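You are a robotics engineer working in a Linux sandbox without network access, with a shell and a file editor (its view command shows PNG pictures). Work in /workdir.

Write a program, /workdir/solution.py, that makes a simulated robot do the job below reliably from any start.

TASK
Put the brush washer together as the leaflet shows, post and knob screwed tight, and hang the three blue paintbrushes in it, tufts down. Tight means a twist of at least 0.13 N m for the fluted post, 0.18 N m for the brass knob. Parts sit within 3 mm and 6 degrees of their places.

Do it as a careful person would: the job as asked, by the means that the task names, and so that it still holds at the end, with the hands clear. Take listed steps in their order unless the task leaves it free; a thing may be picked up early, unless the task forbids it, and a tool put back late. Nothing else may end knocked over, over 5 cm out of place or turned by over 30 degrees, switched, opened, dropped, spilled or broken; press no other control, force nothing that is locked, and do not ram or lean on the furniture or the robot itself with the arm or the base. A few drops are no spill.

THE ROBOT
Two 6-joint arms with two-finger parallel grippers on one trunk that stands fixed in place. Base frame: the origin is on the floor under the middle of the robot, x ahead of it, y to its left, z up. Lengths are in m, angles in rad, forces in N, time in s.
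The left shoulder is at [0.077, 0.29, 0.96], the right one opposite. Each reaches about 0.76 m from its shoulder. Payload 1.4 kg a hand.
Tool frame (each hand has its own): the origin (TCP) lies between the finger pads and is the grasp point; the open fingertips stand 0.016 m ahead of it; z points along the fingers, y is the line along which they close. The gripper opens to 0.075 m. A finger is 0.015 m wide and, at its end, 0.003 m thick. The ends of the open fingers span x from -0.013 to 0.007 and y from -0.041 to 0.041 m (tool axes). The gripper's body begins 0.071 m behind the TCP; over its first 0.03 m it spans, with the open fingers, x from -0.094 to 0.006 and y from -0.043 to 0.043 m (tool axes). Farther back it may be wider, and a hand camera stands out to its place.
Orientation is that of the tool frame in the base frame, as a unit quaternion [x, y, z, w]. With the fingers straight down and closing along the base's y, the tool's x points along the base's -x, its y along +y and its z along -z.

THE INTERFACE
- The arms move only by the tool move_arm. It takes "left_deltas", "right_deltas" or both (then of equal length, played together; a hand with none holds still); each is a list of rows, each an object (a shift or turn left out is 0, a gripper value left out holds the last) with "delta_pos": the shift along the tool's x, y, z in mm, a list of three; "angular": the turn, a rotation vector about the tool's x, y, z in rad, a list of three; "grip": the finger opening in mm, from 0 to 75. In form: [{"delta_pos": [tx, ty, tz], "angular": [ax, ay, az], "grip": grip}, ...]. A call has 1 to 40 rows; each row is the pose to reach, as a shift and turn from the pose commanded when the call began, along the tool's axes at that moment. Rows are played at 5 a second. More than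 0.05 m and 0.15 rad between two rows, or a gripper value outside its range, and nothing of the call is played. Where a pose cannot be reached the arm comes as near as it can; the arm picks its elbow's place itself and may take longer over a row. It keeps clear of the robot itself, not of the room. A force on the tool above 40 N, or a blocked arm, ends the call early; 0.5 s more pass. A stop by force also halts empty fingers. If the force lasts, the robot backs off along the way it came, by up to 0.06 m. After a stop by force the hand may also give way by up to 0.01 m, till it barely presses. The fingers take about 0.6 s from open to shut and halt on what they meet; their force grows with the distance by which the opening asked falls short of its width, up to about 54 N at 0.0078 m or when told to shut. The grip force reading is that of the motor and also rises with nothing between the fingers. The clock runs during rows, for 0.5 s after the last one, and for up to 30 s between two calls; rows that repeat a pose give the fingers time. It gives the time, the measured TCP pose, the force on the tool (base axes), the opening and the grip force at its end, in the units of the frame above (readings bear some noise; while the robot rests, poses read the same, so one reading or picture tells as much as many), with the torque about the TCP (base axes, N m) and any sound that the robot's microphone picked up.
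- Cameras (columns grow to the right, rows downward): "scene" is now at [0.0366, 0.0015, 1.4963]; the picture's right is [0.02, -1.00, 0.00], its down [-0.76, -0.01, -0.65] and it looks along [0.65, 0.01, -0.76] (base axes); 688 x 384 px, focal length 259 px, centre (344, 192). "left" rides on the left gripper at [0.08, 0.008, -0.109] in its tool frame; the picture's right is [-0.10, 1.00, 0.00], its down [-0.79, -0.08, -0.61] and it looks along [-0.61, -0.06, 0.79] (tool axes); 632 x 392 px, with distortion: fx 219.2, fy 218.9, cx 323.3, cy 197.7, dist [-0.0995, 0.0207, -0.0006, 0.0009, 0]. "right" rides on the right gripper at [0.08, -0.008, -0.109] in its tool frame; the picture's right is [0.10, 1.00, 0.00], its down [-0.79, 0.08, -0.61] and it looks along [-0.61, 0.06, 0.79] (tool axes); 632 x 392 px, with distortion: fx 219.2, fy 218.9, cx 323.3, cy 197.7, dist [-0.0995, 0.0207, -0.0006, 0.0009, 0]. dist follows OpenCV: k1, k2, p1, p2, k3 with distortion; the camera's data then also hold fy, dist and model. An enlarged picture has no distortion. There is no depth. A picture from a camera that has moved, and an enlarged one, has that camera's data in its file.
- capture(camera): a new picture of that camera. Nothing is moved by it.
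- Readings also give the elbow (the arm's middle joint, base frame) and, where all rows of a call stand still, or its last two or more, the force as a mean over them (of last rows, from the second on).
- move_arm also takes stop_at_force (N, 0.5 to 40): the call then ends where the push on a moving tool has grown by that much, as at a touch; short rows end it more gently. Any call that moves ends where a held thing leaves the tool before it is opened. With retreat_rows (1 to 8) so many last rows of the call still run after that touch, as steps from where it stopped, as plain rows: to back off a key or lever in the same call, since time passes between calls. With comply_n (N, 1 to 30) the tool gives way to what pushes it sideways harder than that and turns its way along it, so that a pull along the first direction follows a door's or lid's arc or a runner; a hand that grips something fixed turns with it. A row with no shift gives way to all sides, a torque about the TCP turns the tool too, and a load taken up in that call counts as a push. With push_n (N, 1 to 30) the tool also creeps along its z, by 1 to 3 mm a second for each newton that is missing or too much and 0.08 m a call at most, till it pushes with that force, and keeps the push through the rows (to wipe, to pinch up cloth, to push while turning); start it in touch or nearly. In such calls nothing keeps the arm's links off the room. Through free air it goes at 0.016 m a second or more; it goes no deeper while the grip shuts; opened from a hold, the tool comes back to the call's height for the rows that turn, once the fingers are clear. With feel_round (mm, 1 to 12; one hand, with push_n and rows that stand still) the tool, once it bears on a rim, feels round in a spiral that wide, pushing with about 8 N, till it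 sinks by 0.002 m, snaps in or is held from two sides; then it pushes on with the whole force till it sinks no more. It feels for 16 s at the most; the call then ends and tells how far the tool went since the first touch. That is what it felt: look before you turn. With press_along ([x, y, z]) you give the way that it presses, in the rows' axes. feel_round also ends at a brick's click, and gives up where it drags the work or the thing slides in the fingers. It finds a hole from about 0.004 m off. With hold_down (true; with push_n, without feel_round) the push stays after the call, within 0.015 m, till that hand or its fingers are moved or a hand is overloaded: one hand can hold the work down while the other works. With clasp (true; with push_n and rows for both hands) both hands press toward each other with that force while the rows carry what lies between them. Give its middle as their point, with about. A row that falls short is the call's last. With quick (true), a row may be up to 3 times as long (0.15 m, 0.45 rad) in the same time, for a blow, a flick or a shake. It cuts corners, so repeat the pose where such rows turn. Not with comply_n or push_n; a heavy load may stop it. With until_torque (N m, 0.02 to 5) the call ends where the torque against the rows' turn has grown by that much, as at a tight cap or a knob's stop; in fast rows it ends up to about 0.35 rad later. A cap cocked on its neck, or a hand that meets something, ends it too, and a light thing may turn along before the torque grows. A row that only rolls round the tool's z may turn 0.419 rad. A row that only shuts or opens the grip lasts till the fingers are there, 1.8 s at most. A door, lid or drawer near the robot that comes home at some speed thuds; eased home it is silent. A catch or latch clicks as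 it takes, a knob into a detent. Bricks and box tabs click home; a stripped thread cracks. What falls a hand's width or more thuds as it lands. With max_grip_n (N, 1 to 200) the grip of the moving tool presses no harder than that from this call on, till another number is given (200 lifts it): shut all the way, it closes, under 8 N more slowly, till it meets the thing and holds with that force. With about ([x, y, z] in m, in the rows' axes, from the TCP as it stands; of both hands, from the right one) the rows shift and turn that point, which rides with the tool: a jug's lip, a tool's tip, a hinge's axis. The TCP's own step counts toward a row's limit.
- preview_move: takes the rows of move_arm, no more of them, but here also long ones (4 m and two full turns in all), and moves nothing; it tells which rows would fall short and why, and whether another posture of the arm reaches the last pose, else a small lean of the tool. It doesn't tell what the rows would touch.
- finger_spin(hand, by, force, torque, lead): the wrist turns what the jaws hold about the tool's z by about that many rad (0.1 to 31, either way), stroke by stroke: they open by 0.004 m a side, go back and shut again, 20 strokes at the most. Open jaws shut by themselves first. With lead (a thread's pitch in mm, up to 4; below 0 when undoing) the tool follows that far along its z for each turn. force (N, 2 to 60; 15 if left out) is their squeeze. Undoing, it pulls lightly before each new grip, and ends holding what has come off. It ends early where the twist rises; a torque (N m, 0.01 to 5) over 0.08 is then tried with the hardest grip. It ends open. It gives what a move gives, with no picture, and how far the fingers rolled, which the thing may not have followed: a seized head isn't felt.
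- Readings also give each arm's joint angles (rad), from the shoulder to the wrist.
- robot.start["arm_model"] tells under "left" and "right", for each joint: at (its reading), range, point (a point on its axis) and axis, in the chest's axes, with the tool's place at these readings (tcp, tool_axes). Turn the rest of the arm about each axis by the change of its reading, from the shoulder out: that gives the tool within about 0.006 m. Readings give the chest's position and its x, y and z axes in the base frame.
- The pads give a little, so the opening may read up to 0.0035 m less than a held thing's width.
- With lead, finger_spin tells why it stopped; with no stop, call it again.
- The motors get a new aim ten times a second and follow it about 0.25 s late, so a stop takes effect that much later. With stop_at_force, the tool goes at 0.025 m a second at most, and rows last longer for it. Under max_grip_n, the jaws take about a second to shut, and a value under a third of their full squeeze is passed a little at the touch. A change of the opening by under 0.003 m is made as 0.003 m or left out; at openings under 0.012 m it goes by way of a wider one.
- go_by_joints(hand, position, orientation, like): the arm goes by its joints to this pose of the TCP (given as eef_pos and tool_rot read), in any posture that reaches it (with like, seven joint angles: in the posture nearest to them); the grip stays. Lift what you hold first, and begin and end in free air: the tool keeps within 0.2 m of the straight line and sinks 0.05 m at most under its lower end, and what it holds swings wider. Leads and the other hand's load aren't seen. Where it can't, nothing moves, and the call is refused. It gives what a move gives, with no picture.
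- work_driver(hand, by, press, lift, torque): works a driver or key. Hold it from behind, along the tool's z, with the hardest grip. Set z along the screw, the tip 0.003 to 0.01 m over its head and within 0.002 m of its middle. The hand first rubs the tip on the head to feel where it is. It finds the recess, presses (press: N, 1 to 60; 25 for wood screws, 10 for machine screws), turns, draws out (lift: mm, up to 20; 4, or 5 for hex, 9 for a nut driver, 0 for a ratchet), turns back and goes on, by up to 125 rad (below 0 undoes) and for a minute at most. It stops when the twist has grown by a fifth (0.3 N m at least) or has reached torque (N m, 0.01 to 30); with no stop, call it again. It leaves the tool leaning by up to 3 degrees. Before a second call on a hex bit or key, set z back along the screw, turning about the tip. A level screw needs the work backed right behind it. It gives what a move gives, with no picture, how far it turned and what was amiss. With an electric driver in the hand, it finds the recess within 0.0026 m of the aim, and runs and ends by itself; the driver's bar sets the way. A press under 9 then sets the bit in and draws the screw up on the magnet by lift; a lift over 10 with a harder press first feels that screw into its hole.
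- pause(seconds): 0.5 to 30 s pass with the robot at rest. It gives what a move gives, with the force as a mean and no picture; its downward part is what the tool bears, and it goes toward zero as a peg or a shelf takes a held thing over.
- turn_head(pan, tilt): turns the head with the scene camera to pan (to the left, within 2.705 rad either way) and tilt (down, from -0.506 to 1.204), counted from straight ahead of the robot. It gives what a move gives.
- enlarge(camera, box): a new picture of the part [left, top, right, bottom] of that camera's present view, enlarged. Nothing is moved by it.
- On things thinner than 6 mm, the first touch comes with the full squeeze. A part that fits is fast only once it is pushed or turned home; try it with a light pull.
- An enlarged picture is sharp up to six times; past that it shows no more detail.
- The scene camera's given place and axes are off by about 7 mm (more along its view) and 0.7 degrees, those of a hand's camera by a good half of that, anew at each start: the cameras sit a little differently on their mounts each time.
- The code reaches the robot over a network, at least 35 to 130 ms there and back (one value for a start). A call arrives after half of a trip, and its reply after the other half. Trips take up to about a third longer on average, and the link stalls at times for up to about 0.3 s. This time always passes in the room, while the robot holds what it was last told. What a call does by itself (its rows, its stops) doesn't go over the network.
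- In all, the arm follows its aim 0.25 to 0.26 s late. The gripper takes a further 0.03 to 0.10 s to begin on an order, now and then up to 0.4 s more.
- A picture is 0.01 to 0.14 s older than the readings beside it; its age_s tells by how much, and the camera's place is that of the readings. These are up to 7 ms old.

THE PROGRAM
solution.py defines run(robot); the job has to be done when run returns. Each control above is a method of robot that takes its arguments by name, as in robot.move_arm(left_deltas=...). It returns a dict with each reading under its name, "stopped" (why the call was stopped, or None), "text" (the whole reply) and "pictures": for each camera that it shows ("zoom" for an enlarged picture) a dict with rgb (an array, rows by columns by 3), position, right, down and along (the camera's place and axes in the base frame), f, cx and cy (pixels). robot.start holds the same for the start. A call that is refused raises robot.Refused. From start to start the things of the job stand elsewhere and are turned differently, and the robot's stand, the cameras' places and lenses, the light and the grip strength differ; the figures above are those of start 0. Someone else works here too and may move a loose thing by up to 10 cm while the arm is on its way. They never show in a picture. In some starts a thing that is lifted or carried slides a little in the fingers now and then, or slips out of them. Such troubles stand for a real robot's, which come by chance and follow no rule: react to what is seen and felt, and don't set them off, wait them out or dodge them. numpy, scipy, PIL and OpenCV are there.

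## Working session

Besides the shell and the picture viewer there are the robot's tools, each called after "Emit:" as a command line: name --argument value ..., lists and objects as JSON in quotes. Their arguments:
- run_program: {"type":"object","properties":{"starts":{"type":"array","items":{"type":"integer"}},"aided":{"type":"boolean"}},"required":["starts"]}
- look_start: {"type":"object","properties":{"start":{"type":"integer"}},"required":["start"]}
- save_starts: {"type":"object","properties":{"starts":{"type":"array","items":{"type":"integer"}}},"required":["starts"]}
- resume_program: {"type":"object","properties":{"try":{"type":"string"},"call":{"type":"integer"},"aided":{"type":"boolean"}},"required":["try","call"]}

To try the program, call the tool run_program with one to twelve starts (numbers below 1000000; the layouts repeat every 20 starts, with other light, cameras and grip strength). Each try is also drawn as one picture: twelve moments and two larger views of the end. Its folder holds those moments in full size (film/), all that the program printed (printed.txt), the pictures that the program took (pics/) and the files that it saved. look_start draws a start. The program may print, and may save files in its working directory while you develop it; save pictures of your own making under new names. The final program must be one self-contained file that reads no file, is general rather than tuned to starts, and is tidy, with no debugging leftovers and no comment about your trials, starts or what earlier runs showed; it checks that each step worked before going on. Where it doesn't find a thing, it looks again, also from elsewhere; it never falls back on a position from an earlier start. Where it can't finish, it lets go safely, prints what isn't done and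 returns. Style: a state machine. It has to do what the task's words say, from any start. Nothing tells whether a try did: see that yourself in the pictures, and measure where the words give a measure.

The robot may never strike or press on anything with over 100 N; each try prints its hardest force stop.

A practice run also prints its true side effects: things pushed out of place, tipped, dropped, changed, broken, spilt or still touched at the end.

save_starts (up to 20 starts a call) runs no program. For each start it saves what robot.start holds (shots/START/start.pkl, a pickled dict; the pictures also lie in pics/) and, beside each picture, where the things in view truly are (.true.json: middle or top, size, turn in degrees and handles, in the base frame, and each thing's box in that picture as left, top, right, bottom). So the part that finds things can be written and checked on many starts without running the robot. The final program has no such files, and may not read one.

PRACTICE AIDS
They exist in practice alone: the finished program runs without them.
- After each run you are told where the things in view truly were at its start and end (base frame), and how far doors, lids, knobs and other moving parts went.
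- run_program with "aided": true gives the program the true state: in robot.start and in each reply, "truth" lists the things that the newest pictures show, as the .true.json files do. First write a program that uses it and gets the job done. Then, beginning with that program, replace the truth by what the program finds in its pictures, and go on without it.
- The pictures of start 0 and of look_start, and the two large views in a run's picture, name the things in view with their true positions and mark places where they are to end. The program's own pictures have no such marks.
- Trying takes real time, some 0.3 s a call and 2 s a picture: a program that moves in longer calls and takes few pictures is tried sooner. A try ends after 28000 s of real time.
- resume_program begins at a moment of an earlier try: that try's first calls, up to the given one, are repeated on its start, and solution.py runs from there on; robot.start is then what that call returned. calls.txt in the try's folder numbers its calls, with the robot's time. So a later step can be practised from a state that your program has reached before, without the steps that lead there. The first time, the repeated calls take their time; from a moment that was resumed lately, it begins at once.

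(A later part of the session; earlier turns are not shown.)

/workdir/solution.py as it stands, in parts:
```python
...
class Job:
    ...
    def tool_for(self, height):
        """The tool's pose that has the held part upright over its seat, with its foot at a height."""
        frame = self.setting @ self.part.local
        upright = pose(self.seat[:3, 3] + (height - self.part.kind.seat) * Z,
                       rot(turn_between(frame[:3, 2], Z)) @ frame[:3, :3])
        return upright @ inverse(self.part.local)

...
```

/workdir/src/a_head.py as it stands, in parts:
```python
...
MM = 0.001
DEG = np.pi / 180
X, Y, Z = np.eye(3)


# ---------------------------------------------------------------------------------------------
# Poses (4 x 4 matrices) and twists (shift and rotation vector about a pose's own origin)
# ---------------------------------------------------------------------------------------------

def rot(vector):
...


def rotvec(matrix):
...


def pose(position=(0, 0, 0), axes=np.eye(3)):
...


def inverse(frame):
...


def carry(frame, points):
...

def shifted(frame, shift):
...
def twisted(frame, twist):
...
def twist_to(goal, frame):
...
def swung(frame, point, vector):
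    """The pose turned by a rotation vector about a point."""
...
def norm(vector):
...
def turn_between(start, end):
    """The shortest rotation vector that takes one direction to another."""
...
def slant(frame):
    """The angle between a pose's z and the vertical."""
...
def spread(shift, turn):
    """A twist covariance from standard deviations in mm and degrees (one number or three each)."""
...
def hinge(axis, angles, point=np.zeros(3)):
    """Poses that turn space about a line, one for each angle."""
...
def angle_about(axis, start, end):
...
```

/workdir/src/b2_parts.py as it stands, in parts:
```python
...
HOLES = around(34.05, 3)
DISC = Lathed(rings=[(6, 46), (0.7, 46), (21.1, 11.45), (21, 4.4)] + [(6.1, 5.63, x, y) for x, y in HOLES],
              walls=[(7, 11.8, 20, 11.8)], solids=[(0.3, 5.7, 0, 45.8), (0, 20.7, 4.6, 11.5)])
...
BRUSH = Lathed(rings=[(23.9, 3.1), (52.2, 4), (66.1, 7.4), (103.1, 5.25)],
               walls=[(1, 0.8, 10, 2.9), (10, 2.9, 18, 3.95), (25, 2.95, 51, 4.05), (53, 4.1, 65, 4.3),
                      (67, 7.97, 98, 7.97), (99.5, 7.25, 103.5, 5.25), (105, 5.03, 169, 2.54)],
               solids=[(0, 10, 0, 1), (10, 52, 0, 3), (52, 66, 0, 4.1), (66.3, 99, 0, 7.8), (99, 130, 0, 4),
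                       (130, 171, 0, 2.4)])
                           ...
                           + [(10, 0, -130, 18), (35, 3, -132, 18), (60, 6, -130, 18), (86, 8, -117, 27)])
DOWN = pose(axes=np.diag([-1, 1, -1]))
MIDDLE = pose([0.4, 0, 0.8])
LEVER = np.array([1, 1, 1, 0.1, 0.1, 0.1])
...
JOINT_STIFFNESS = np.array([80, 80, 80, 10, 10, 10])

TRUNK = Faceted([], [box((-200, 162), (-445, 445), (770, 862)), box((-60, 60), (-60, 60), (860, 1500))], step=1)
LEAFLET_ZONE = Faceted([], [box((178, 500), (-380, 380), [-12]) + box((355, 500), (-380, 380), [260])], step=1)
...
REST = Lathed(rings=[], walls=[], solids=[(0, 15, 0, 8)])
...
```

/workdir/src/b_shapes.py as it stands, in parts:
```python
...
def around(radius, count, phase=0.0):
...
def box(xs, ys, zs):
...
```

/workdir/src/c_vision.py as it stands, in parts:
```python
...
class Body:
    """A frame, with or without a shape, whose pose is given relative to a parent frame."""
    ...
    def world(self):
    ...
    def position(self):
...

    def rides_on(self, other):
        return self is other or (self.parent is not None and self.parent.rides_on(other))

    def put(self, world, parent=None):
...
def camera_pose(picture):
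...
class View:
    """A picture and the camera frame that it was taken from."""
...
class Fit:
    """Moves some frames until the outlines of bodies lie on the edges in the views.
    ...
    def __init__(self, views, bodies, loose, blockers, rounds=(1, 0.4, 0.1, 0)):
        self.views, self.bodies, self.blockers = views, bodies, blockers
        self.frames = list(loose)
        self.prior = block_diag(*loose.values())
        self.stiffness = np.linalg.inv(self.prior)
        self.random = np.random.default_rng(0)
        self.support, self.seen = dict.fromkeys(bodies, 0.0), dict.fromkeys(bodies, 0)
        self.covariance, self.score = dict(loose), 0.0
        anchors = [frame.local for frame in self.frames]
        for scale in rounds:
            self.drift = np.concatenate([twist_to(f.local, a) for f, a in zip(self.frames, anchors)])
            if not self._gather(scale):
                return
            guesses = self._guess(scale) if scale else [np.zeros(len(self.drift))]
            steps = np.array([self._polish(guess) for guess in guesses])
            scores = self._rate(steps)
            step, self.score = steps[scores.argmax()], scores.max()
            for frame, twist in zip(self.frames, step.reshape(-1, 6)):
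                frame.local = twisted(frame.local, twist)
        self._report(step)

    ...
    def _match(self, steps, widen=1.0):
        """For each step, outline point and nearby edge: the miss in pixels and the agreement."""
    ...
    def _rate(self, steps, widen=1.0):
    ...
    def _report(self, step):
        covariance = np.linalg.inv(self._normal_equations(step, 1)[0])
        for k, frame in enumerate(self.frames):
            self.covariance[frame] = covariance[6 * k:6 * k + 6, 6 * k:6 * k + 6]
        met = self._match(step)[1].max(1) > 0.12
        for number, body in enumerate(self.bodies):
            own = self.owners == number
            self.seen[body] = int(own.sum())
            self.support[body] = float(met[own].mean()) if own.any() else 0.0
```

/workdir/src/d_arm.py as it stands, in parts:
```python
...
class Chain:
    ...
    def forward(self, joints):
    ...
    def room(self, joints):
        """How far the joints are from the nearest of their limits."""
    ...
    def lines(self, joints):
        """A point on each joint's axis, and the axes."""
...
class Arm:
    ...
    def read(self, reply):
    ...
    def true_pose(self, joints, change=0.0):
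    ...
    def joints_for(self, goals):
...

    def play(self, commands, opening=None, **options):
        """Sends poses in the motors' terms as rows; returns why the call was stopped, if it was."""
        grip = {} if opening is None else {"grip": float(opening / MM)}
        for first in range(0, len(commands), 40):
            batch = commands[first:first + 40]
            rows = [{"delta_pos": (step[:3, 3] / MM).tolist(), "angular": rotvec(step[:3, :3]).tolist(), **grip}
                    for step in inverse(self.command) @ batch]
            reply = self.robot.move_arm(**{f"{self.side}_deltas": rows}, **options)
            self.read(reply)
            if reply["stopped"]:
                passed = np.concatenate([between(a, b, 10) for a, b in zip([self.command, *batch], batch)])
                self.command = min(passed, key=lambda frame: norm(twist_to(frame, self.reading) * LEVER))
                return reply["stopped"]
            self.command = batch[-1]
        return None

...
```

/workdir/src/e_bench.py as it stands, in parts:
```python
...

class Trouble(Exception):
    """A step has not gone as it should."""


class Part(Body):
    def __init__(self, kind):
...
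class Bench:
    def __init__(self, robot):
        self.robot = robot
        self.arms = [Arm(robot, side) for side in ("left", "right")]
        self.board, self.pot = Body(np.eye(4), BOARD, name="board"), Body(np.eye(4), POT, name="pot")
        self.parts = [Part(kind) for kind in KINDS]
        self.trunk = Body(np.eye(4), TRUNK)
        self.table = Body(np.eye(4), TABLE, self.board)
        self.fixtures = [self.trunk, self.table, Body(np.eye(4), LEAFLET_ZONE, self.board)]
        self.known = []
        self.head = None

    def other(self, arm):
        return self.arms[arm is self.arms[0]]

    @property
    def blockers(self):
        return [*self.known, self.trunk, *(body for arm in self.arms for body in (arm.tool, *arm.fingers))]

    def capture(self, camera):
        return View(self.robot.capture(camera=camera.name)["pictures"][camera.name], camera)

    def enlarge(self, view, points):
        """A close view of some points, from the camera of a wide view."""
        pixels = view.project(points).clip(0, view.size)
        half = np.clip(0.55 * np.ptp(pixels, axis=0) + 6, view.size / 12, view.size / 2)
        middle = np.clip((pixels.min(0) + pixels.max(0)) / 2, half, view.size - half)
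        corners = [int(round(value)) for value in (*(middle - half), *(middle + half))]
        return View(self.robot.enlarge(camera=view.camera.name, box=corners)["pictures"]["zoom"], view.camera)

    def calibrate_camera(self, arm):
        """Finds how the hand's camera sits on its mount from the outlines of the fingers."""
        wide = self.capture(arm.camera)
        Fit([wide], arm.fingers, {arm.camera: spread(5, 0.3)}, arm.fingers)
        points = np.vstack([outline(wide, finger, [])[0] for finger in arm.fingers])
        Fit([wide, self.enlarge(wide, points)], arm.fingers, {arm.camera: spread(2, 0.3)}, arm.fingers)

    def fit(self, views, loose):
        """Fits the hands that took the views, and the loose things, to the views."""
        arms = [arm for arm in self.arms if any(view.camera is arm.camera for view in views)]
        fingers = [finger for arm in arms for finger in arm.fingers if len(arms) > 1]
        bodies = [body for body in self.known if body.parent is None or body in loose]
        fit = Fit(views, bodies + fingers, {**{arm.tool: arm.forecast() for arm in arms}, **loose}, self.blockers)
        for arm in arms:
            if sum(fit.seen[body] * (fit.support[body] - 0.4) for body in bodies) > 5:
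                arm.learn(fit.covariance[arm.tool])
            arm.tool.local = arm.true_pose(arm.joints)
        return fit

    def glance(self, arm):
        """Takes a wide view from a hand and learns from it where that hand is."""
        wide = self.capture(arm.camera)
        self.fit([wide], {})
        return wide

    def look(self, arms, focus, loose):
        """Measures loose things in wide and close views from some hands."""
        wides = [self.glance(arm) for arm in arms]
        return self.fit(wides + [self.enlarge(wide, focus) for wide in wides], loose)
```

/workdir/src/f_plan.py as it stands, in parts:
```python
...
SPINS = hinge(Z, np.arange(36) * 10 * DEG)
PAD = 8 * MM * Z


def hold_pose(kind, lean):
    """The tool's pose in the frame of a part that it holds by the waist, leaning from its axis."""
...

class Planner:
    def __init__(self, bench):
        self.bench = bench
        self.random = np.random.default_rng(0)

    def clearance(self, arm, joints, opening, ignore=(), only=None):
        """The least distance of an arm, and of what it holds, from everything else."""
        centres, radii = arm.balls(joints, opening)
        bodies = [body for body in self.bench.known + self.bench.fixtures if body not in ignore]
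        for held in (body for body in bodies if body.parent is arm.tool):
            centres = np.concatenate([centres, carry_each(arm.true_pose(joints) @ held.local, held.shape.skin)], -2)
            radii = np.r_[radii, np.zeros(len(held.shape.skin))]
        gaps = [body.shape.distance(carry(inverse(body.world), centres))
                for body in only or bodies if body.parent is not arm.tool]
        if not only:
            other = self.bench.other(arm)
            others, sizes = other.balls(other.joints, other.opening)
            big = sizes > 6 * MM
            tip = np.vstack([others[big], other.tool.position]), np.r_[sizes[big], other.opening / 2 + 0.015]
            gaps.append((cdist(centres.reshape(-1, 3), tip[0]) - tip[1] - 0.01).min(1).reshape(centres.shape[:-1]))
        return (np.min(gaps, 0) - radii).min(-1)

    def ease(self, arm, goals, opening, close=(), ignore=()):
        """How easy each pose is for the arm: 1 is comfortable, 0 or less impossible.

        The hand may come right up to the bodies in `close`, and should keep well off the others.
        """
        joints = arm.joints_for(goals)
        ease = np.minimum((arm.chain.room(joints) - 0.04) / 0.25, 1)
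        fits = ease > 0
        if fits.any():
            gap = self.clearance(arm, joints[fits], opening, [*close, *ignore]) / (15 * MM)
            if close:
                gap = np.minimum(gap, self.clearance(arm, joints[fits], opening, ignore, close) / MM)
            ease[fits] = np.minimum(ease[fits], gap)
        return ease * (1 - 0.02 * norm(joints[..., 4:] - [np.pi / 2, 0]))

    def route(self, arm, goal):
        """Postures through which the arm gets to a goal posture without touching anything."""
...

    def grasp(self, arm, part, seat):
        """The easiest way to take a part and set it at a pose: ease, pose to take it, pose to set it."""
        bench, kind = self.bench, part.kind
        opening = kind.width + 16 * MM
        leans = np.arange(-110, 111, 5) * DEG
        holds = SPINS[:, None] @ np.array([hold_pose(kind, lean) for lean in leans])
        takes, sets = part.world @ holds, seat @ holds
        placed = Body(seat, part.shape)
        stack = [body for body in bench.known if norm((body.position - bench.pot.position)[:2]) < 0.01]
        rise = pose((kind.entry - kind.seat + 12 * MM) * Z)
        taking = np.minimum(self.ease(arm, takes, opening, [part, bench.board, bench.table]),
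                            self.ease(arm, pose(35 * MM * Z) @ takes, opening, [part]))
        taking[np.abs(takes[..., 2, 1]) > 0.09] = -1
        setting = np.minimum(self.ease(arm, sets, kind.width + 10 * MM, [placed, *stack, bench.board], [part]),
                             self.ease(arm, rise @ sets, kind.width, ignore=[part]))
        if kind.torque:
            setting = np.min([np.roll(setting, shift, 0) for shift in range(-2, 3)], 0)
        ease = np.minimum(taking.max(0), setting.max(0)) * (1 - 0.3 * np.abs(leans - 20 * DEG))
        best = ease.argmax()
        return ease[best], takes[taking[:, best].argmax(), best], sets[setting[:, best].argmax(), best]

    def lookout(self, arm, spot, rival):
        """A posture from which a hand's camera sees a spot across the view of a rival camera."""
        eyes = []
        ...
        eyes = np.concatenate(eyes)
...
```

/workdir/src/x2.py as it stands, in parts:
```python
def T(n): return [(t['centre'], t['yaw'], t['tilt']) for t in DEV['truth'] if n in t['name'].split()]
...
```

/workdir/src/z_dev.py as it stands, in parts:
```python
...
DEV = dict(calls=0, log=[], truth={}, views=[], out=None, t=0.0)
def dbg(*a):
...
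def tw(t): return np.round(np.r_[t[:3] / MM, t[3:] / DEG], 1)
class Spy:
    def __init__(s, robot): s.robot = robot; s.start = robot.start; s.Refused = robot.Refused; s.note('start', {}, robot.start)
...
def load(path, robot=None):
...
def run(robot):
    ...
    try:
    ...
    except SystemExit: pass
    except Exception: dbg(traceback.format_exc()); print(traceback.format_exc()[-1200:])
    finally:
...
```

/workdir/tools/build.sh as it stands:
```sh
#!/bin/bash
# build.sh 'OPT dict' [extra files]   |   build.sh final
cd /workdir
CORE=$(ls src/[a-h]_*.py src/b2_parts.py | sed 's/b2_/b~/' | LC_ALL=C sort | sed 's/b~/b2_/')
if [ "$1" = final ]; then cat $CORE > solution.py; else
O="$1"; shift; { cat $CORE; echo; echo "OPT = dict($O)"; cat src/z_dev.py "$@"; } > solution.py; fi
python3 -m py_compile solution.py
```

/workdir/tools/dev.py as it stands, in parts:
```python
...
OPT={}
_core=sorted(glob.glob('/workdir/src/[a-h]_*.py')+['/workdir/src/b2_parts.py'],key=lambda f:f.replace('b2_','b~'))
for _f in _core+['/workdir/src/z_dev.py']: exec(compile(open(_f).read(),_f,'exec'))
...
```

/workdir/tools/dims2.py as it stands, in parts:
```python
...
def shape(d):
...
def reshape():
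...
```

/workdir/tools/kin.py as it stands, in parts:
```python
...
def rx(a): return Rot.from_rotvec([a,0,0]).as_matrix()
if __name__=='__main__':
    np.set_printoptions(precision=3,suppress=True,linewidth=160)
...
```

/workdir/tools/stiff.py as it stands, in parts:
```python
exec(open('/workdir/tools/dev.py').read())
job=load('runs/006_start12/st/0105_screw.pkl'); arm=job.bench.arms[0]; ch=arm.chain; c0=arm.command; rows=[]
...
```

```bash
cd /workdir && mkdir -p old && cp -r src old/src_a && python3 - <<'E'
import re
def sub(path, a, b):
    s = open(path).read(); assert s.count(a) == 1, (path, a, s.count(a)); open(path, 'w').write(s.replace(a, b))
sub('src/a_head.py', 'X, Y, Z = np.eye(3)\n', 'X, Y, Z = np.eye(3)\n\n\nclass Trouble(Exception):\n    """A step has not gone as it should."""\n')
sub('src/e_bench.py', 'class Trouble(Exception):\n    """A step has not gone as it should."""\n\n\n', '')
sub('src/b2_parts.py', 'box((-60, 60), (-60, 60), (860, 1500))', 'box((-60, 40), (-60, 60), (860, 1400))')
s = open('src/d_arm.py').read()
s = s[:s.index('    def play(self')] + '''    @property
    def lag(self):
        """How far the command lies ahead of the tool; the soft joints push in proportion."""
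        return twist_to(self.command, self.reading)

    def play(self, commands, opening=None, **options):
        """Sends poses in the motors' terms as rows."""
        grip = {} if opening is None else {"grip": float(opening / MM)}
        for first in range(0, len(commands), 40):
            batch = commands[first:first + 40]
            rows = [{"delta_pos": (step[:3, 3] / MM).tolist(), "angular": rotvec(step[:3, :3]).tolist(), **grip}
                    for step in inverse(self.command) @ batch]
            reply = self.robot.move_arm(**{f"{self.side}_deltas": rows}, **options)
            self.read(reply)
            if reply["stopped"]:
                passed = np.concatenate([between(a, b, 10) for a, b in zip([self.command, *batch], batch)])
                self.command = min(passed, key=lambda frame: norm(twist_to(frame, self.reading) * LEVER))
                raise Trouble(f"the {self.side} arm was stopped: {reply['stopped']}")
            self.command = batch[-1]

    def follow(self, route):
        """Goes through a list of postures, gathering and losing speed gently."""
        postures = np.concatenate([np.linspace(a, b, 30) for a, b in zip([self.joints, *route], route)])
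        poses = self.chain.forward(postures)
        steps = np.array([twist_to(b, a) for a, b in zip(poses, poses[1:])])
        rows = np.r_[0, np.cumsum(np.maximum(norm(steps[:, :3]) / 0.026, norm(steps[:, 3:]) / 0.085))]
        times = rows[-1] * np.sin(np.linspace(0, np.pi / 2, int(rows[-1]) + 4)[1:]) ** 2
        self.play(self.chain.forward(np.array([np.interp(times, rows, joint) for joint in postures.T]).T))
        if norm(self.lag * LEVER) > 8 * MM:
            self.command = self.reading

    def aim(self, goal, press=0.0):
        """The command that has the tool truly at a pose, its pads pressing down with some force."""
        joints = self.joints_for(goal)
        if self.chain.room(joints) < -0.03:
            raise Trouble(f"the {self.side} arm cannot reach")
        points, axes = self.chain.lines(joints)
        levers = np.cross(axes, carry(self.chain.forward(joints), PAD) - points)[:, 2]
        return self.chain.forward(joints - press * levers / JOINT_STIFFNESS)

    def steer(self, command, step=6 * MM):
        count = int(norm(twist_to(command, self.command) * LEVER) / step) + 1
        self.play([*between(self.command, command, count), command])

    def glide(self, goal, step=6 * MM, press=0.0):
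        """Goes straight to a true pose."""
        self.steer(self.aim(goal, press), step)

    def shift(self, offset, step=6 * MM):
        """Moves the command on by a true offset, keeping the corrections that it holds."""
        here = self.tool.world
        self.steer(self.aim(shifted(here, offset)) @ inverse(self.aim(here)) @ self.command, step)

    def settle(self, goal, tolerance, point=np.zeros(3), tries=6):
        """Nudges the tool until it has a true pose, judged at a point given in its own frame."""
        for _ in range(tries):
            miss = twist_to(goal @ pose(point), self.tool.world @ pose(point))
            if norm(miss * [1, 1, 0.6, 0.04, 0.04, 0.02]) < tolerance or norm(self.lag * LEVER) > 10 * MM:
                break
            self.steer(twisted(self.command @ pose(point), 0.8 * miss.clip(-0.01, 0.01)) @ pose(-point), 2 * MM)

    def grip(self, opening, force=200):
        self.play([self.command] * 2, opening, max_grip_n=force)


def between(start, end, count):
    twist = twist_to(end, start)
    return [twisted(start, twist * (k + 1) / count) for k in range(count)]

'''
open('src/d_arm.py', 'w').write(s)

s = open('src/f_plan.py').read()
a, b = s.index('    def grasp(self'), s.index('    def lookout(')
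s = s[:a] + '''    def taking(self, arm, part, holds):
        """How easy it is to take a part with each of some holds."""
        takes, opening = part.world @ holds, part.kind.width + 16 * MM
        ease = np.minimum(self.ease(arm, takes, opening, [part, self.bench.board, self.bench.table, *self.bench.rests]),
                          self.ease(arm, pose(35 * MM * Z) @ takes, opening, [part]))
        return np.where(np.abs(takes[..., 2, 1]) < 0.09, ease, -1)

    def setting(self, arm, part, seat, holds):
        """How easy it is to set a part on a seat with each of some holds, spun about its axis."""
        bench, kind = self.bench, part.kind
        sets, rise = seat @ holds, pose((kind.entry - kind.seat + 12 * MM) * Z)
        close = [Body(seat, part.shape), *bench.stack, bench.board]
        ease = np.minimum(self.ease(arm, sets, kind.width + 10 * MM, close, [part]),
                          self.ease(arm, rise @ sets, kind.width, ignore=[part]))
        return np.min([np.roll(ease, shift, 0) for shift in range(7 if kind.torque else 1)], 0)

    def grasp(self, arm, part, seat):
        """The easiest hold for taking a part to a seat, and how easy it is."""
        leans = np.arange(-110, 111, 5) * DEG
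        holds = SPINS[:, None] @ np.array([hold_pose(part.kind, lean) for lean in leans])
        taking = self.taking(arm, part, holds)
        ease = np.minimum(taking.max(0), self.setting(arm, part, seat, holds).max(0))
        ease *= 1 - 0.3 * np.abs(leans - 20 * DEG)
        best = ease.argmax()
        return ease[best], holds[taking[:, best].argmax(), best]

    def stroke(self, arm, part, holds, starts):
        """The longest clockwise run of tool poses round a mounted part, begun within some steps of a hold."""
        poses = part.world @ hinge(Z, -np.arange(72) * 10 * DEG)[:, None] @ holds
        free = self.ease(arm, poses[:36], part.kind.width + 12 * MM, self.bench.stack) > 0.25
        runs = [poses[first:first + np.argmin(np.roll(free[:, k], -first)), k]
                for k in range(len(holds)) for first in range(starts)]
        return max(runs, key=len)

''' + s[b:]
s = s.replace('PAD = 8 * MM * Z\n', '')
s = s.replace("ignore, close) / MM)", "ignore, close) / (2 * MM))")
open('src/f_plan.py', 'w').write(s)
sub('src/b2_parts.py', 'DOWN = pose', 'PAD = 8 * MM * Z\nDOWN = pose')
sub('src/e_bench.py', '''        self.known = []
''', '''        self.known, self.rests = [], []
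''')
sub('src/e_bench.py', '''    @property
    def blockers(self):''', '''    @property
    def stack(self):
        """The pot and what is mounted on it."""
        return [body for body in self.known if body.rides_on(self.pot)]

    def seats(self, part):
        """The free places at which a part belongs."""
        spots = [self.pot.position]
        if part.shape is BRUSH:
            disc = next(body for body in self.parts if body.shape is DISC)
            hung = [body.position for body in self.stack if body.shape is BRUSH and body is not part]
            spots = [hole for hole in carry(disc.world, np.c_[HOLES, np.zeros(3)] * MM)
                     if all(norm((hole - tip)[:2]) > 25 * MM for tip in hung)]
        return [pose([*spot[:2], self.pot.position[2] + part.kind.seat]) for spot in spots]

    @property
    def blockers(self):''')
sub('src/e_bench.py', "if body.parent is None or body in loose]", "if body.parent in (None, self.pot) or body in loose]")
sub('src/f_plan.py', "self.bench.known + self.bench.fixtures if", "self.bench.known + self.bench.fixtures + self.bench.rests if")
E
cat > tools/plan0.py <<'E'
exec(open('/workdir/tools/dev.py').read())
POTS={0:(.52,-.045),1:(.47,-.095),13:(.47,-.095),2:(.42,.005),18:(.42,.005),3:(.47,.055),4:(.37,.005),5:(.37,-.045),17:(.37,-.045),6:(.37,.055),7:(.37,.105),11:(.37,.105),8:(.37,-.095),9:(.47,.105),19:(.47,.105),10:(.47,-.045),12:(.42,.055),14:(.52,.005),15:(.52,-.095),16:(.42,.105)}
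def fake(n):
    class R: start=pickle.load(open(f'/workdir/shots/{n}/start.pkl','rb')); Refused=Exception
    s=Bench(R); T=[t for c in ('scene','left','right') for t in json.load(open(f'/workdir/shots/{n}/pics/000_{c}.true.json'))['things']]
    s.pot.local=pose([*POTS[n],0.742]); s.board.local=shifted(s.pot.local,[-0.03,0,0])
    for part in s.parts[:4]:
        t=[t for t in T if part.name in t['name'].split()]
        part.local=pose([*t[0]['centre'][:2],0.742]) if t else pose(s.pot.position+[-0.08,0.31,0]) if part.name=='post' else pose(s.pot.position+[0.1,0.15,0])
    for part,y in zip(s.parts[4:],(-0.17,-0.245,-0.32)):
        part.local=pose(s.pot.position+[-0.096,y,0.0163],rot(Y*90*DEG))
        s.rests+=[Body(pose(part.position+[d,0,-0.0163]),REST) for d in (0.04,0.128)]
    s.known=[s.board,s.pot,*s.parts]
    for a in s.arms: a.joints=a.parked; a.tool.local=a.true_pose(a.joints)
    return s,Planner(s)
lean=lambda h: round(np.arctan2(-h[2,0],-h[2,2])/DEG)
if __name__=='__main__' and len(sys.argv)>1:
  for n in map(int,sys.argv[1:]):
    b,p=fake(n); out=[]; t=time.time()
    for part in b.parts[:4]:
        seat=b.seats(part)[0]; r=[p.grasp(a,part,seat) for a in b.arms]
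        out.append(f'{part.name} '+'/'.join(f'{max(e,-1):.2f}@{lean(h)}' for e,h in r)); part.put(seat,b.pot)
        if part.kind.torque: out.append(str([len(p.stroke(a,part,np.array([hold_pose(part.kind,l*DEG) for l in (0,10,20,30)]),36)) for a in b.arms]))
    print(n,' | '.join(out),f'{time.time()-t:.1f}s'); out=[]
    keep=[x.world for x in b.parts[4:]]; a=b.arms[1]
    d=a.chain.points[0]-b.pot.position; toward=np.arctan2(d[1],d[0])
    for yaw in (0,30,60,90):
        b.parts[2].local=pose(b.parts[2].local[:3,3],rot(Z*(toward+yaw*DEG))); o=[]
        for x,k in zip(b.parts[4:],keep): x.put(k)
        for part in b.parts[4:]:
            seat=max(b.seats(part),key=lambda s:norm(s[:3,3]-a.chain.points[0])); e,h=p.grasp(a,part,seat); o.append(f'{max(e,-1):.2f}@{lean(h)}'); part.put(seat,b.pot)
        out.append(f'{yaw}: '+' '.join(o))
    print('    ',' | '.join(out),f'{time.time()-t:.1f}s')
E
python3 tools/plan0.py 12 0 4 7 8 14 15
```

```text
12 sieve 1.00@20/1.00@20 | post 0.99@20/0.26@60 | [24, 22] | disc 1.00@20/-0.05@60 | knob 0.99@20/-0.56@95 | [24, 16] 4.3s
     0: 0.68@80 0.70@75 0.71@75 | 30: 0.66@80 0.71@75 0.71@75 | 60: -0.05@95 0.71@75 0.71@75 | 90: 0.67@80 0.71@75 0.71@75 7.8s
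0 sieve 0.96@25/0.95@30 | post 0.91@30/0.81@55 | [10, 16] | disc 0.92@35/0.28@50 | knob 0.91@35/-0.56@95 | [7, 15] 3.0s
     0: 0.62@90 0.62@90 0.36@90 | 30: 0.62@90 0.62@90 0.37@90 | 60: -0.03@95 0.53@90 0.56@90 | 90: 0.53@90 0.52@90 0.44@90 5.7s
4 sieve 1.00@20/1.00@20 | post 0.98@20/0.86@45 | [24, 24] | disc 1.00@20/0.89@40 | knob 0.33@-5/0.17@50 | [24, 24] 4.4s
     0: 0.73@70 0.73@70 0.74@70 | 30: 0.72@70 0.74@70 0.74@70 | 60: 0.55@65 0.73@70 0.73@70 | 90: 0.72@70 0.74@70 0.74@70 8.4s
7 sieve 0.97@20/0.89@40 | post 0.99@20/-0.28@70 | [24, 23] | disc 1.00@20/-0.41@-85 | knob 0.99@20/-0.56@95 | [24, 16] 3.5s
     0: 0.70@75 0.73@70 0.74@70 | 30: 0.69@75 0.73@70 0.74@70 | 60: 0.11@70 0.73@70 0.73@70 | 90: 0.69@75 0.73@70 0.74@70 6.9s
8 sieve 0.99@20/1.00@20 | post 0.99@20/0.96@25 | [23, 24] | disc 1.00@20/1.00@20 | knob 0.99@20/-0.56@-55 | [17, 24] 4.4s
     0: 0.73@70 0.73@70 0.72@70 | 30: 0.72@65 0.73@70 0.72@70 | 60: 0.72@65 0.73@70 0.72@70 | 90: 0.72@70 0.73@70 0.72@70 9.2s
14 sieve 1.00@20/0.95@30 | post 0.96@25/0.16@60 | [14, 13] | disc 0.95@30/-0.31@65 | knob 0.94@30/-0.54@100 | [12, 11] 2.3s
     0: 0.62@90 0.62@90 0.58@90 | 30: 0.46@90 0.62@90 0.62@90 | 60: -0.10@100 0.62@90 0.62@90 | 90: 0.60@90 0.62@90 0.54@90 4.7s
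15 sieve 0.92@35/0.99@20 | post 0.88@40/0.87@40 | [0, 22] | disc 0.89@40/0.85@45 | knob 0.86@45/0.51@50 | [0, 16] 2.8s
     0: 0.58@90 0.54@90 0.35@90 | 30: 0.40@90 0.43@90 0.30@90 | 60: -0.01@95 0.39@85 0.33@90 | 90: 0.50@90 0.47@90 0.37@90 5.8s
```

```bash
cd /workdir && cat > tools/edit.py <<'E'
def sub(path, a, b):
    path = '/workdir/src/' + path
    s = open(path).read(); assert s.count(a) == 1, (path, a, s.count(a)); open(path, 'w').write(s.replace(a, b))
def span(path, a, b, new):
    path = '/workdir/src/' + path
    s = open(path).read(); i = s.index(a); j = s.index(b, i + 1) if b else len(s); open(path, 'w').write(s[:i] + new + s[j:])
E
python3 - <<'E'
exec(open('/workdir/tools/edit.py').read())
span('f_plan.py', '    def grasp(self', '    def stroke(', '''    def grasp(self, arm, part, seat):
        """The easiest hold for taking a part to a seat, and how easy it is."""
        leans = np.arange(-110, 111, 5) * DEG
        holds = SPINS[:, None] @ np.array([hold_pose(part.kind, lean) for lean in leans])
        setting = self.setting(arm, part, seat, holds)
        setting = np.max([share * np.roll(setting, -k, 0) for k, share in enumerate(welcome(part))], 0)
        ease = np.minimum(self.taking(arm, part, holds), setting) * (1 - 0.3 * np.abs(leans - 20 * DEG))
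        return ease.max(), holds.reshape(-1, 4, 4)[ease.argmax()]

    def goal(self, arm, part, seat):
        """The seat, spun about its axis to suit the arm that holds a part, and how easy it then is."""
        ease = self.setting(arm, part, seat, SPINS @ inverse(part.local)) * welcome(part)
        return ease.max(), seat @ SPINS[ease.argmax()]

''')
sub('f_plan.py', 'class Planner:', '''def welcome(part):
    """How welcome each of the spins is on a seat: the disc's holes should lie as the seat has them."""
    return 1 - (0.45 if part.shape is DISC else 0) * (1 - np.cos(np.arange(36) * 30 * DEG))


class Planner:''')
span('e_bench.py', '    def seats(self', '    @property\n    def blockers', '''    def seats(self, part):
        """The free places at which a part belongs, the farthest from the brushes' arm first."""
        brushes = np.mean([body.position for body in self.parts if body.shape is BRUSH], 0)
        shoulder = min((arm.chain.points[0] for arm in self.arms), key=lambda point: norm(point - brushes))
        facing = rot(Z * angle_about(Z, X, shoulder - self.pot.position))
        spots = [self.pot.position]
        if part.shape is BRUSH:
            disc = next(body for body in self.parts if body.shape is DISC)
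            hung = [body.position for body in self.stack if body.shape is BRUSH and body is not part]
            spots = [hole for hole in carry(disc.world, np.c_[HOLES, np.zeros(3)] * MM)
                     if all(norm((hole - tip)[:2]) > 25 * MM for tip in hung)]
        return [pose([*spot[:2], self.pot.position[2] + part.kind.seat], facing)
                for spot in sorted(spots, key=lambda spot: -norm(spot - shoulder))]

''')
sub('c_vision.py', "self.covariance, self.score = dict(loose), 0.0", "self.covariance, self.merit = dict(loose), dict.fromkeys(bodies, 0.0)")
sub('c_vision.py', """            scores = self._rate(steps)
            step, self.score = steps[scores.argmax()], scores.max()
""", """            step = steps[self._rate(steps).argmax()]
""")
span('c_vision.py', "        met = self._match(step)", None, '''        agreement = self._match(step)[1].max(1)
        for number, body in enumerate(self.bodies):
            own = agreement[self.owners == number]
            self.seen[body], self.merit[body] = len(own), float((own - 0.15).sum())
            self.support[body] = float((own > 0.12).sum() / max(len(own), 1))

''')
span('e_bench.py', '    def look(self', None, '''    def choose_pose(self, views, body, starts, covariance):
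        """Fits a body from several poses and keeps the best; the first has the benefit of doubt."""
        results = []
        for start in starts:
            body.local = start
            fit = Fit(views, [body], {body: covariance}, self.blockers, rounds=(1, 0.3, 0))
            results.append((fit.merit[body] * (1 if results else 1.15), body.local))
        dbg('   choose', body.name, np.array([r[0] for r in results]).round(0))
        body.local = max(results, key=lambda result: result[0])[1]

    def look(self, wides, focus, loose):
        """Measures loose things in some wide views and in close views of some points."""
        return self.fit(wides + [self.enlarge(wide, focus) for wide in wides], loose)

''')
sub('c_vision.py', '''    def rides_on(self''', '''    @property
    def skin(self):
        return carry(self.world, self.shape.skin)

    def rides_on(self''')
E
cat > src/g_job.py <<'E'

# ---------------------------------------------------------------------------------------------
# The job, as a state machine: each state does one step, checks it and names the next state
# ---------------------------------------------------------------------------------------------

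STATES = "survey choose plan approach grasp lift bring align lower screw tighten release verify".split()
ON_BOARD = spread((2, 2, 0.05), 0.05)
IN_HAND = spread((1, 0.7, 1), (0.7, 1.5, 0.7))
PECKS = MM * np.vstack([np.zeros((2, 2)), around(1.3, 5), around(2.4, 7)])


class Job:
    def __init__(self, robot):
        self.bench = Bench(robot)
        self.planner = Planner(self.bench)
        self.done, self.part, self.arm = [], None, None
        self.hold, self.goal, self.pecks, self.strokes = None, None, 0, 0

    def run(self, state):
        while state:
            state = state()

    def travel(self, arm, joints):
        if norm(joints - arm.joints) > 0.03:
            arm.follow(self.planner.route(arm, joints))

    @property
    def helper(self):
        return self.bench.other(self.arm)

    @property
    def seat(self):
        """The free place that is nearest to the chosen goal."""
        return min(self.bench.seats(self.part), key=lambda seat: norm(seat[:3, 3] - self.goal[:3, 3]))[:3, 3]

    @property
    def height(self):
        return self.part.position[2] - self.bench.pot.position[2]

    def tool_for(self, height, aside=(0, 0)):
        """The tool's pose that has the held part upright over its seat, with its foot at a height."""
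        return pose(self.seat + [*aside, height - self.part.kind.seat], self.goal[:3, :3]) @ inverse(self.part.local)

    def check_hold(self, arms):
        """Measures how the part lies in the fingers now, and where the pot is."""
        bench, arm, part = self.bench, self.arm, self.part
        wides = [bench.glance(each) for each in arms]
        if arm.opening < 2 * MM:
            raise Trouble(f"the {part.name} is not in the hand")
        slides = [part.local @ pose(step * 7 * MM * Z) for step in (0, 1, -1, 2, -2, -3, -4)]
        bench.choose_pose(wides, part, slides, spread((3, 0.7, 3), (1, 5, 1)))
        focus = np.vstack([part.skin, part.position - 25 * MM * Z])
        fit = bench.look(wides, focus, {part: IN_HAND, bench.pot: ON_BOARD})
        dbg('held', arm.opening, tw(twist_to(part.local, inverse(self.hold))))
        if fit.support[part] < 0.3:
            raise Trouble(f"the {part.name} cannot be made out in the hand")

    def survey(self):
        bench = self.bench
        for arm in bench.arms:
            arm.follow([arm.parked])
        bench.robot.turn_head(pan=0.0, tilt=1.1)
        bench.map()
        for arm in bench.arms:
            for y, yaw, lean in ((0.3, -40, 15), (0.2, -90, 25), (0.15, 10, 5)):
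                frame = pose([0.35, y * arm.outward, 0.95]) @ hinge(Z, yaw * DEG * arm.outward) @ hinge(Y, -lean * DEG)
                self.travel(arm, arm.joints_for(frame @ DOWN))
                if y == 0.3:
                    bench.calibrate_camera(arm)
                bench.glance(arm)
            self.travel(arm, arm.parked)
        return self.choose

    def choose(self):
        self.part = next((part for part in self.bench.parts if part not in self.done), None)
        return self.plan if self.part else None

    def plan(self):
        bench, part = self.bench, self.part
        for arm in bench.arms:
            self.travel(arm, arm.parked)
        plans = [(*self.planner.grasp(arm, part, bench.seats(part)[0]), arm) for arm in bench.arms]
        ease, self.hold, self.arm = max(plans, key=lambda plan: plan[0])
        dbg('plan', self.arm.side, ease, 'lean', np.arccos(-self.hold[2, 2]) / DEG)
        if ease <= 0:
            raise Trouble(f"the {part.name} cannot be taken as it lies")
        return self.approach

    def still_there(self):
        bench, arm, part = self.bench, self.arm, self.part
        before = part.world
        wide = bench.glance(arm)
        bench.refind(part, wide)
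        bench.look([wide], part.skin, {part: spread((2, 2, 0.3), (0.3, 0.3, 3))})
        return norm(twist_to(part.world, before) * LEVER) < 15 * MM

    def approach(self):
        arm, part = self.arm, self.part
        arm.grip(part.kind.width + 16 * MM)
        take = part.world @ self.hold
        self.travel(arm, arm.joints_for(shifted(take, (part.skin[:, 2].max() - take[2, 3] + 40 * MM) * Z)))
        return self.grasp if self.still_there() else self.plan

    def grasp(self):
        arm, part = self.arm, self.part
        hover = arm.tool.world
        arm.glide(shifted(part.world @ self.hold, 6 * MM * Z))
        if not self.still_there():
            arm.glide(hover)
            return self.plan
        arm.glide(part.world @ self.hold, step=2 * MM)
        arm.settle(part.world @ self.hold, 1 * MM, PAD)
        arm.grip(0, part.kind.squeeze)
        dbg('gripped', arm.opening, arm.force, tw(twist_to(part.world @ self.hold, arm.tool.world)))
        if abs(arm.opening + MM - part.kind.width) > 4 * MM:
            raise Trouble(f"the fingers have missed the {part.name}")
        part.put(arm.tool.world @ inverse(self.hold), arm.tool)
        return self.lift

    def lift(self):
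        self.arm.shift(25 * MM * Z)
        self.check_hold([self.arm])
        return self.bring

    def bring(self):
        bench, arm, part = self.bench, self.arm, self.part
        ease, self.goal = self.planner.goal(arm, part, bench.seats(part)[0])
        dbg('goal', ease)
        self.travel(arm, arm.joints_for(self.tool_for(part.kind.entry + 15 * MM)))
        self.travel(self.helper, self.planner.lookout(self.helper, part.position, arm.camera.position))
        self.check_hold(bench.arms)
        self.pecks = 0
        return self.align

    def align(self):
        arm, part = self.arm, self.part
        height = min(self.height + 4 * MM, part.kind.entry + 4 * MM)
        arm.glide(self.tool_for(height), step=3 * MM)
        self.check_hold(self.bench.arms)
        arm.settle(self.tool_for(height - 2 * MM, PECKS[self.pecks]), 0.6 * MM, part.local[:3, 3])
        dbg('settled', (part.position - self.seat) / MM, slant(part.world) / DEG, tw(arm.lag))
        return self.lower

    def lower(self):
        arm, part, kind = self.arm, self.part, self.part.kind
        slack = arm.lag[2]
        while self.height > kind.seat - 2 * MM and arm.lag[2] > slack - 6 * MM:
            arm.shift(-4 * MM * Z, step=1.5 * MM)
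            dbg('down', (part.position - self.seat) / MM, slant(part.world) / DEG, arm.force, tw(arm.lag))
        self.check_hold(self.bench.arms)
        dbg('lowered', (part.position - self.seat) / MM, slant(part.world) / DEG)
        if self.height < (kind.entry - 3 * MM if kind.torque else kind.seat + 3 * MM):
            self.strokes = 0
            return self.screw if kind.torque else self.release
        self.pecks += 1
        if self.pecks == len(PECKS):
            raise Trouble(f"the {part.name} does not go in")
        return self.align

    def let_go(self):
        arm = self.arm
        arm.steer(arm.reading)
        arm.grip(self.part.kind.width + 12 * MM)

    def withdraw(self):
        self.arm.shift(-45 * MM * self.arm.tool.world[:3, 2])

    def mount(self):
        part = self.part
        axes = rot(turn_between(part.world[:3, 2], Z)) @ part.world[:3, :3]
        part.put(pose([*self.seat[:2], max(part.position[2], self.seat[2])], axes), self.bench.pot)

    def regrip(self):
        """Takes the mounted part anew at the start of the longest stroke; returns that stroke."""
        bench, part = self.bench, self.part
        holds = np.array([hold_pose(part.kind, lean * DEG) for lean in (0, 10, 20, 30)])
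        if self.strokes == 1:
            self.withdraw()
            self.travel(self.arm, self.arm.parked)
            self.arm = max((self.arm, self.helper), key=lambda arm: min(14, len(self.planner.stroke(arm, part, holds, 36))))
            self.sweep = inverse(part.world) @ self.planner.stroke(self.arm, part, holds, 36)[1:-1]
            dbg('sweep', self.arm.side, len(self.sweep), np.arccos(-self.sweep[0][2, 2]) / DEG)
            self.arm.grip(part.kind.width + 12 * MM)
            self.travel(self.arm, self.arm.joints_for(shifted(part.world @ self.sweep[0], (part.shape.height - part.kind.waist + 15 * MM) * Z)))
            bench.look([bench.glance(self.arm)], part.skin, {bench.pot: ON_BOARD})
            self.arm.glide(shifted(part.world @ self.sweep[0], 3 * MM * Z))
        else:
            self.arm.follow(self.arm.joints_for(part.world @ self.sweep[self.reached::-1]))
        arm = self.arm
        bench.look([bench.glance(arm)], part.skin, {part: spread((0.2, 0.2, 1), 0.5), bench.pot: ON_BOARD})
        arm.settle(part.world @ self.sweep[0], 1 * MM, PAD)
        return part.world @ self.sweep

    def screw(self):
        part = self.part
        if self.strokes == 0:
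            self.mount()
            self.travel(self.helper, self.helper.parked)
            poses = self.planner.stroke(self.arm, part, [inverse(part.world) @ self.arm.tool.world], 1)
        else:
            poses = self.regrip()
            self.arm.grip(0, 35)
        arm, press = self.arm, 6 if self.strokes else 3
        self.strokes += 1
        torques = []
        for self.reached in range(0, len(poses), 2):
            arm.glide(poses[self.reached], 10 * MM, press)
            torques.append(arm.moment[2])
            if torques[-1] > 0.1:
                break
        dbg('stroke', self.strokes, self.height / MM, np.array(torques), arm.force, T('pot'), T(part.name))
        self.let_go()
        if self.strokes > 25:
            raise Trouble('no end')
        return self.tighten if torques[-1] > 0.1 else self.screw

    def tighten(self):
        part = self.part
        start = self.regrip()[0]
        arm = self.arm
        arm.grip(0)
        torques = []
        for angle in np.arange(0, 20, 1.5) * DEG:
            arm.glide(swung(start, part.position, -angle * Z), 3 * MM, 22)
            torques.append(arm.moment[2])
            if np.mean(torques[-2:]) > 1.8 * part.kind.torque:
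                break
        dbg('tighten', self.height / MM, np.array(torques), arm.force, T('pot'), T(part.name))
        self.reached = 1
        arm.glide(swung(start, part.position, -angle * Z), 3 * MM)
        if np.mean(torques[-2:]) > 1.8 * part.kind.torque:
            return self.release
        self.let_go()
        return self.screw

    def release(self):
        self.mount()
        self.let_go()
        self.withdraw()
        return self.verify

    def verify(self):
        bench, part = self.bench, self.part
        bench.look([bench.glance(self.arm)], part.skin, {part: spread((0.5, 0.5, 2), 2), bench.pot: ON_BOARD})
        dbg('seated', (part.position - self.seat) / MM, slant(part.world) / DEG, T('pot'), T(part.name))
        self.done.append(part)
        return self.choose


def run(robot):
    job = Job(robot)
    job.run(job.survey)
E
cat > src/y_stub.py <<'E'
def _map(s):
    r = s.robot.capture(camera='scene'); T = r['truth']; p = r['pictures']['scene']
    s.head = Body(camera_pose(p), name='scene'); wide = View(p, s.head)
    get = lambda n: [t for t in T if n in t['name'].split()]
    c = get('pot')[0]['centre']; s.pot.local = pose([c[0], c[1], 0.742]); s.board.local = shifted(s.pot.local, [-0.03, 0, 0])
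    for part in s.parts[:4]:
        t = get(part.name)[0]; part.local = pose([*t['centre'][:2], 0.742], rot(Z * (t['yaw'] + 30) * DEG))
    for part, y in zip(s.parts[4:], (-0.17, -0.245, -0.32)):
        part.local = pose(s.pot.position + [-0.096, y, 0.0163], rot(Y * 90 * DEG))
        s.rests += [Body(pose(part.position + [d, 0, -0.0163]), REST) for d in (0.04, 0.128)]
    s.known = [s.board, s.pot, *s.parts]
    Fit([wide], s.known, {s.head: spread(10, 0.8)}, s.blockers)
    for x in (-1, 1):
        for y in (-1, 1): s.enlarge(wide, carry(s.board.world, np.array(box((-20 * x, 190 * x), (-20 * y, 450 * y), [0])) * MM))
Bench.map = _map
def _refind(s, part, view):
    ts = [t for t in DEV['truth'] if t['name'].endswith(part.name)]
    if part.shape is BRUSH or not ts: return
    if norm(part.position[:2] - ts[0]['centre'][:2]) > 0.01:
        dbg('MOVED', ts); part.local = pose([*ts[0]['centre'][:2], 0.742], rot(Z * (ts[0]['yaw'] + 30) * DEG))
Bench.refind = _refind
E
python3 - <<'E'
exec(open('/workdir/tools/edit.py').read())
sub('z_dev.py','class Spy:', "def T(n): return [(*t['centre'], t['yaw'], t['tilt']) for t in DEV['truth'] if t['name'].endswith(n)]\nclass Spy:")
import json
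print({t['name'] for t in json.load(open('/workdir/shots/12/pics/000_scene.true.json'))['things']}|{t['name'] for t in json.load(open('/workdir/shots/12/pics/000_left.true.json'))['things']})
E
tools/build.sh "" src/y_stub.py
```

```text
{'washer sieve', 'blue paintbrush', 'fluted post', 'brass knob', 'brush washer board', 'brush holder disc', 'washer pot'}
```

Emit:
run_program --starts '[3]' --aided true

```text
start 3: the program ran to its end; ended at 8 s after 4 calls; force stops 0; side effects: none; picture: runs/010_start3/film.png
truly, at the start (base frame, m): washer sieve middle [0.336, 0.276, 0.753], turned 75.0 degrees; brush holder disc middle [0.539, 0.225, 0.752], turned 60.0 degrees; blue paintbrush middle [0.46, -0.115, 0.758], turned -90.0 degrees; blue paintbrush middle [0.46, -0.19, 0.758], turned -90.0 degrees; blue paintbrush middle [0.46, -0.265, 0.758], turned -90.0 degrees; fluted post middle [0.39, 0.365, 0.787], turned -90.0 degrees; brass knob middle [0.435, 0.31, 0.75], turned 125.0 degrees; washer pot middle [0.47, 0.055, 0.767], turned -90.0 degrees; brush washer board middle [0.44, 0.055, 0.744], turned -90.0 degrees
truly, at the end (base frame, m): washer sieve middle [0.336, 0.276, 0.753], turned 75.0 degrees; brush holder disc middle [0.539, 0.225, 0.752], turned 60.0 degrees; blue paintbrush middle [0.46, -0.115, 0.758], turned -90.0 degrees; blue paintbrush middle [0.46, -0.19, 0.758], turned -90.0 degrees; blue paintbrush middle [0.46, -0.265, 0.758], turned -90.0 degrees; fluted post middle [0.39, 0.365, 0.787], turned -90.0 degrees; brass knob middle [0.435, 0.31, 0.75], turned 125.0 degrees
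Traceback (most recent call last):
  File "solution.py", line 1266, in run
    else: _run(spy)
          ~~~~^^^^^
  File "solution.py", line 1188, in run
    job.run(job.survey)
    ~~~~~~~^^^^^^^^^^^^
  File "solution.py", line 957, in run
    state = state()
  File "solution.py", line 1252, in g
    try: return f(s)
                ~^^^
  File "solution.py", line 999, in survey
    bench.map()
    ~~~~~~~~~^^
  File "solution.py", line 1275, in _map
    c = get('pot')[0]['centre']; s.pot.local = pose([c[0], c[1], 0.742]); s.board.local = shifted(s.pot.local, [-0.03, 0, 0])
        ~~~~~~~~~~^^^
IndexError: list index out of range
```

```bash
cd /workdir && ls runs/010_start3/pics; cp runs/010_start3/pics/00[1-9]_scene.png v/a.png
```

```text
000_left.json
000_left.png
000_right.json
000_right.png
000_scene.json
000_scene.png
005_scene.json
005_scene.png
```

View /workdir/v/a.png

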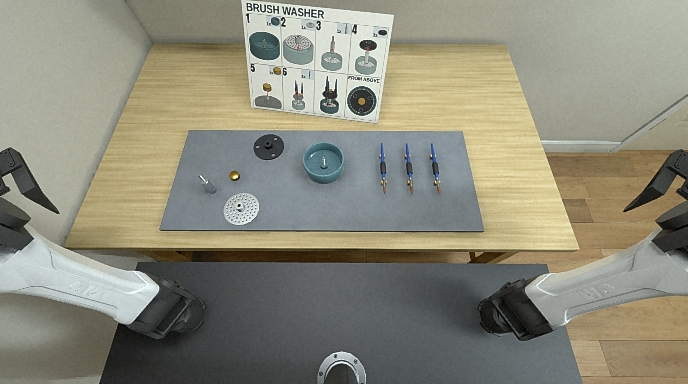

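```bash
cd /workdir && python3 - <<'E'
exec(open('/workdir/tools/edit.py').read())
sub('y_stub.py',"c = get('pot')[0]['centre']; s.pot.local = pose([c[0], c[1], 0.742])", "c = get('post')[0]['centre']; s.pot.local = pose([c[0] + 0.08, c[1] - 0.31, 0.742])")
sub('z_dev.py',"print(traceback.format_exc()[-1200:])","print(traceback.format_exc()[-300:])")
E
tools/build.sh "" src/y_stub.py
```

```text
(no output)
```

Emit:
run_program --starts '[3]' --aided true

```text
start 3: the program ran to its end; ended at 64 s after 40 calls; force stops 0; side effects: none; picture: runs/011_start3/film.png
truly, at the start (base frame, m): washer sieve middle [0.336, 0.276, 0.753], turned 75.0 degrees; brush holder disc middle [0.539, 0.225, 0.752], turned 60.0 degrees; blue paintbrush middle [0.46, -0.115, 0.758], turned -90.0 degrees; blue paintbrush middle [0.46, -0.19, 0.758], turned -90.0 degrees; blue paintbrush middle [0.46, -0.265, 0.758], turned -90.0 degrees; fluted post middle [0.39, 0.365, 0.787], turned -90.0 degrees; brass knob middle [0.435, 0.31, 0.75], turned 125.0 degrees; washer pot middle [0.47, 0.055, 0.767], turned -90.0 degrees; brush washer board middle [0.44, 0.055, 0.744], turned -90.0 degrees
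truly, at the end (base frame, m): washer sieve middle [0.376, 0.244, 0.753], turned 64.0 degrees; brush holder disc middle [0.539, 0.225, 0.752], turned 60.0 degrees; blue paintbrush middle [0.46, -0.115, 0.758], turned -90.0 degrees; blue paintbrush middle [0.46, -0.19, 0.758], turned -90.0 degrees; blue paintbrush middle [0.46, -0.265, 0.758], turned -90.0 degrees; fluted post middle [0.39, 0.365, 0.787], turned -90.0 degrees; brass knob middle [0.435, 0.31, 0.75], turned 125.0 degrees; washer pot middle [0.47, 0.055, 0.767], turned -90.0 degrees; brush washer board middle [0.44, 0.055, 0.744], turned -90.0 degrees; brush washer leaflet middle [0.767, 0.083, 0.863], turned -99.0 degrees
^^^^^^^^^^^^^^^^^^^^^^^^^^^^^^^^^^^^
  File "solution.py", line 655, in play
    raise Trouble(f"the {self.side} arm was stopped: {reply['stopped']}")
<run_path>.Trouble: the left arm was stopped: stopped in row 8 (left hand): the held thing left the tool; the commanded pose is now the measured one
```

```bash
cd /workdir && grep -v '   fit' runs/011_start3/dbg.txt | cut -c1-230 | head -150
```

```text
[0 0s] STATE survey 
[26 46s] STATE choose 
[26 46s] STATE plan sieve
[26 46s] plan left 0.999 lean 20.0
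[26 46s] STATE approach sieve
[30 52s] STATE grasp sieve
[36 60s] gripped 0.0211 [-0.1  0.3  0.5] [ 0.2 -0.2  0.4 -0.1 -0.1 -0.2]
[36 60s] STATE lift sieve
[38 61s]    choose sieve [24. 18. 21.  6. 11. -1. -0.]
[39 61s] held 0.0211 [-0.5 -0.  -0.2  0.1  0.  -0. ]
[39 61s] STATE bring sieve
[39 61s] goal 0.999
[40 64s] STOP stopped in row 8 (left hand): the held thing left the tool; the commanded pose is now the measured one
[40 64s] EXTRA move_arm {'stopped in row 8 (left hand)': 'the held thing left the tool; the commanded pose is now the measured one'}
[40 64s] TROUBLE bring the left arm was stopped: stopped in row 8 (left hand): the held thing left the tool; the commanded pose is now the measured one
[40 64s] Traceback (most recent call last):
  File "solution.py", line 1266, in run
    else: _run(spy)
          ~~~~^^^^^
  File "solution.py", line 1188, in run
    job.run(job.survey)
    ~~~~~~~^^^^^^^^^^^^
  File "solution.py", line 957, in run
    state = state()
  File "solution.py", line 1252, in g
    try: return f(s)
                ~^^^
  File "solution.py", line 1065, in bring
    self.travel(arm, arm.joints_for(self.tool_for(part.kind.entry + 15 * MM)))
    ~~~~~~~~~~~^^^^^^^^^^^^^^^^^^^^^^^^^^^^^^^^^^^^^^^^^^^^^^^^^^^^^^^^^^^^^^^
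  File "solution.py", line 961, in travel
    arm.follow(self.planner.route(arm, joints))
    ~~~~~~~~~~^^^^^^^^^^^^^^^^^^^^^^^^^^^^^^^^^
  File "solution.py", line 665, in follow
    self.play(self.chain.forward(np.array([np.interp(times, rows, joint) for joint in postures.T]).T))
    ~~~~~~~~~^^^^^^^^^^^^^^^^^^^^^^^^^^^^^^^^^^^^^^^^^^^^^^^^^^^^^^^^^^^^^^^^^^^^^^^^^^^^^^^^^^^^^^^^^
  File "solution.py", line 655, in play
    raise Trouble(f"the {self.side} arm was stopped: {reply['stopped']}")
<run_path>.Trouble: the left arm was stopped: stopped in row 8 (left hand): the held thing left the tool; the commanded pose is now the measured one
```

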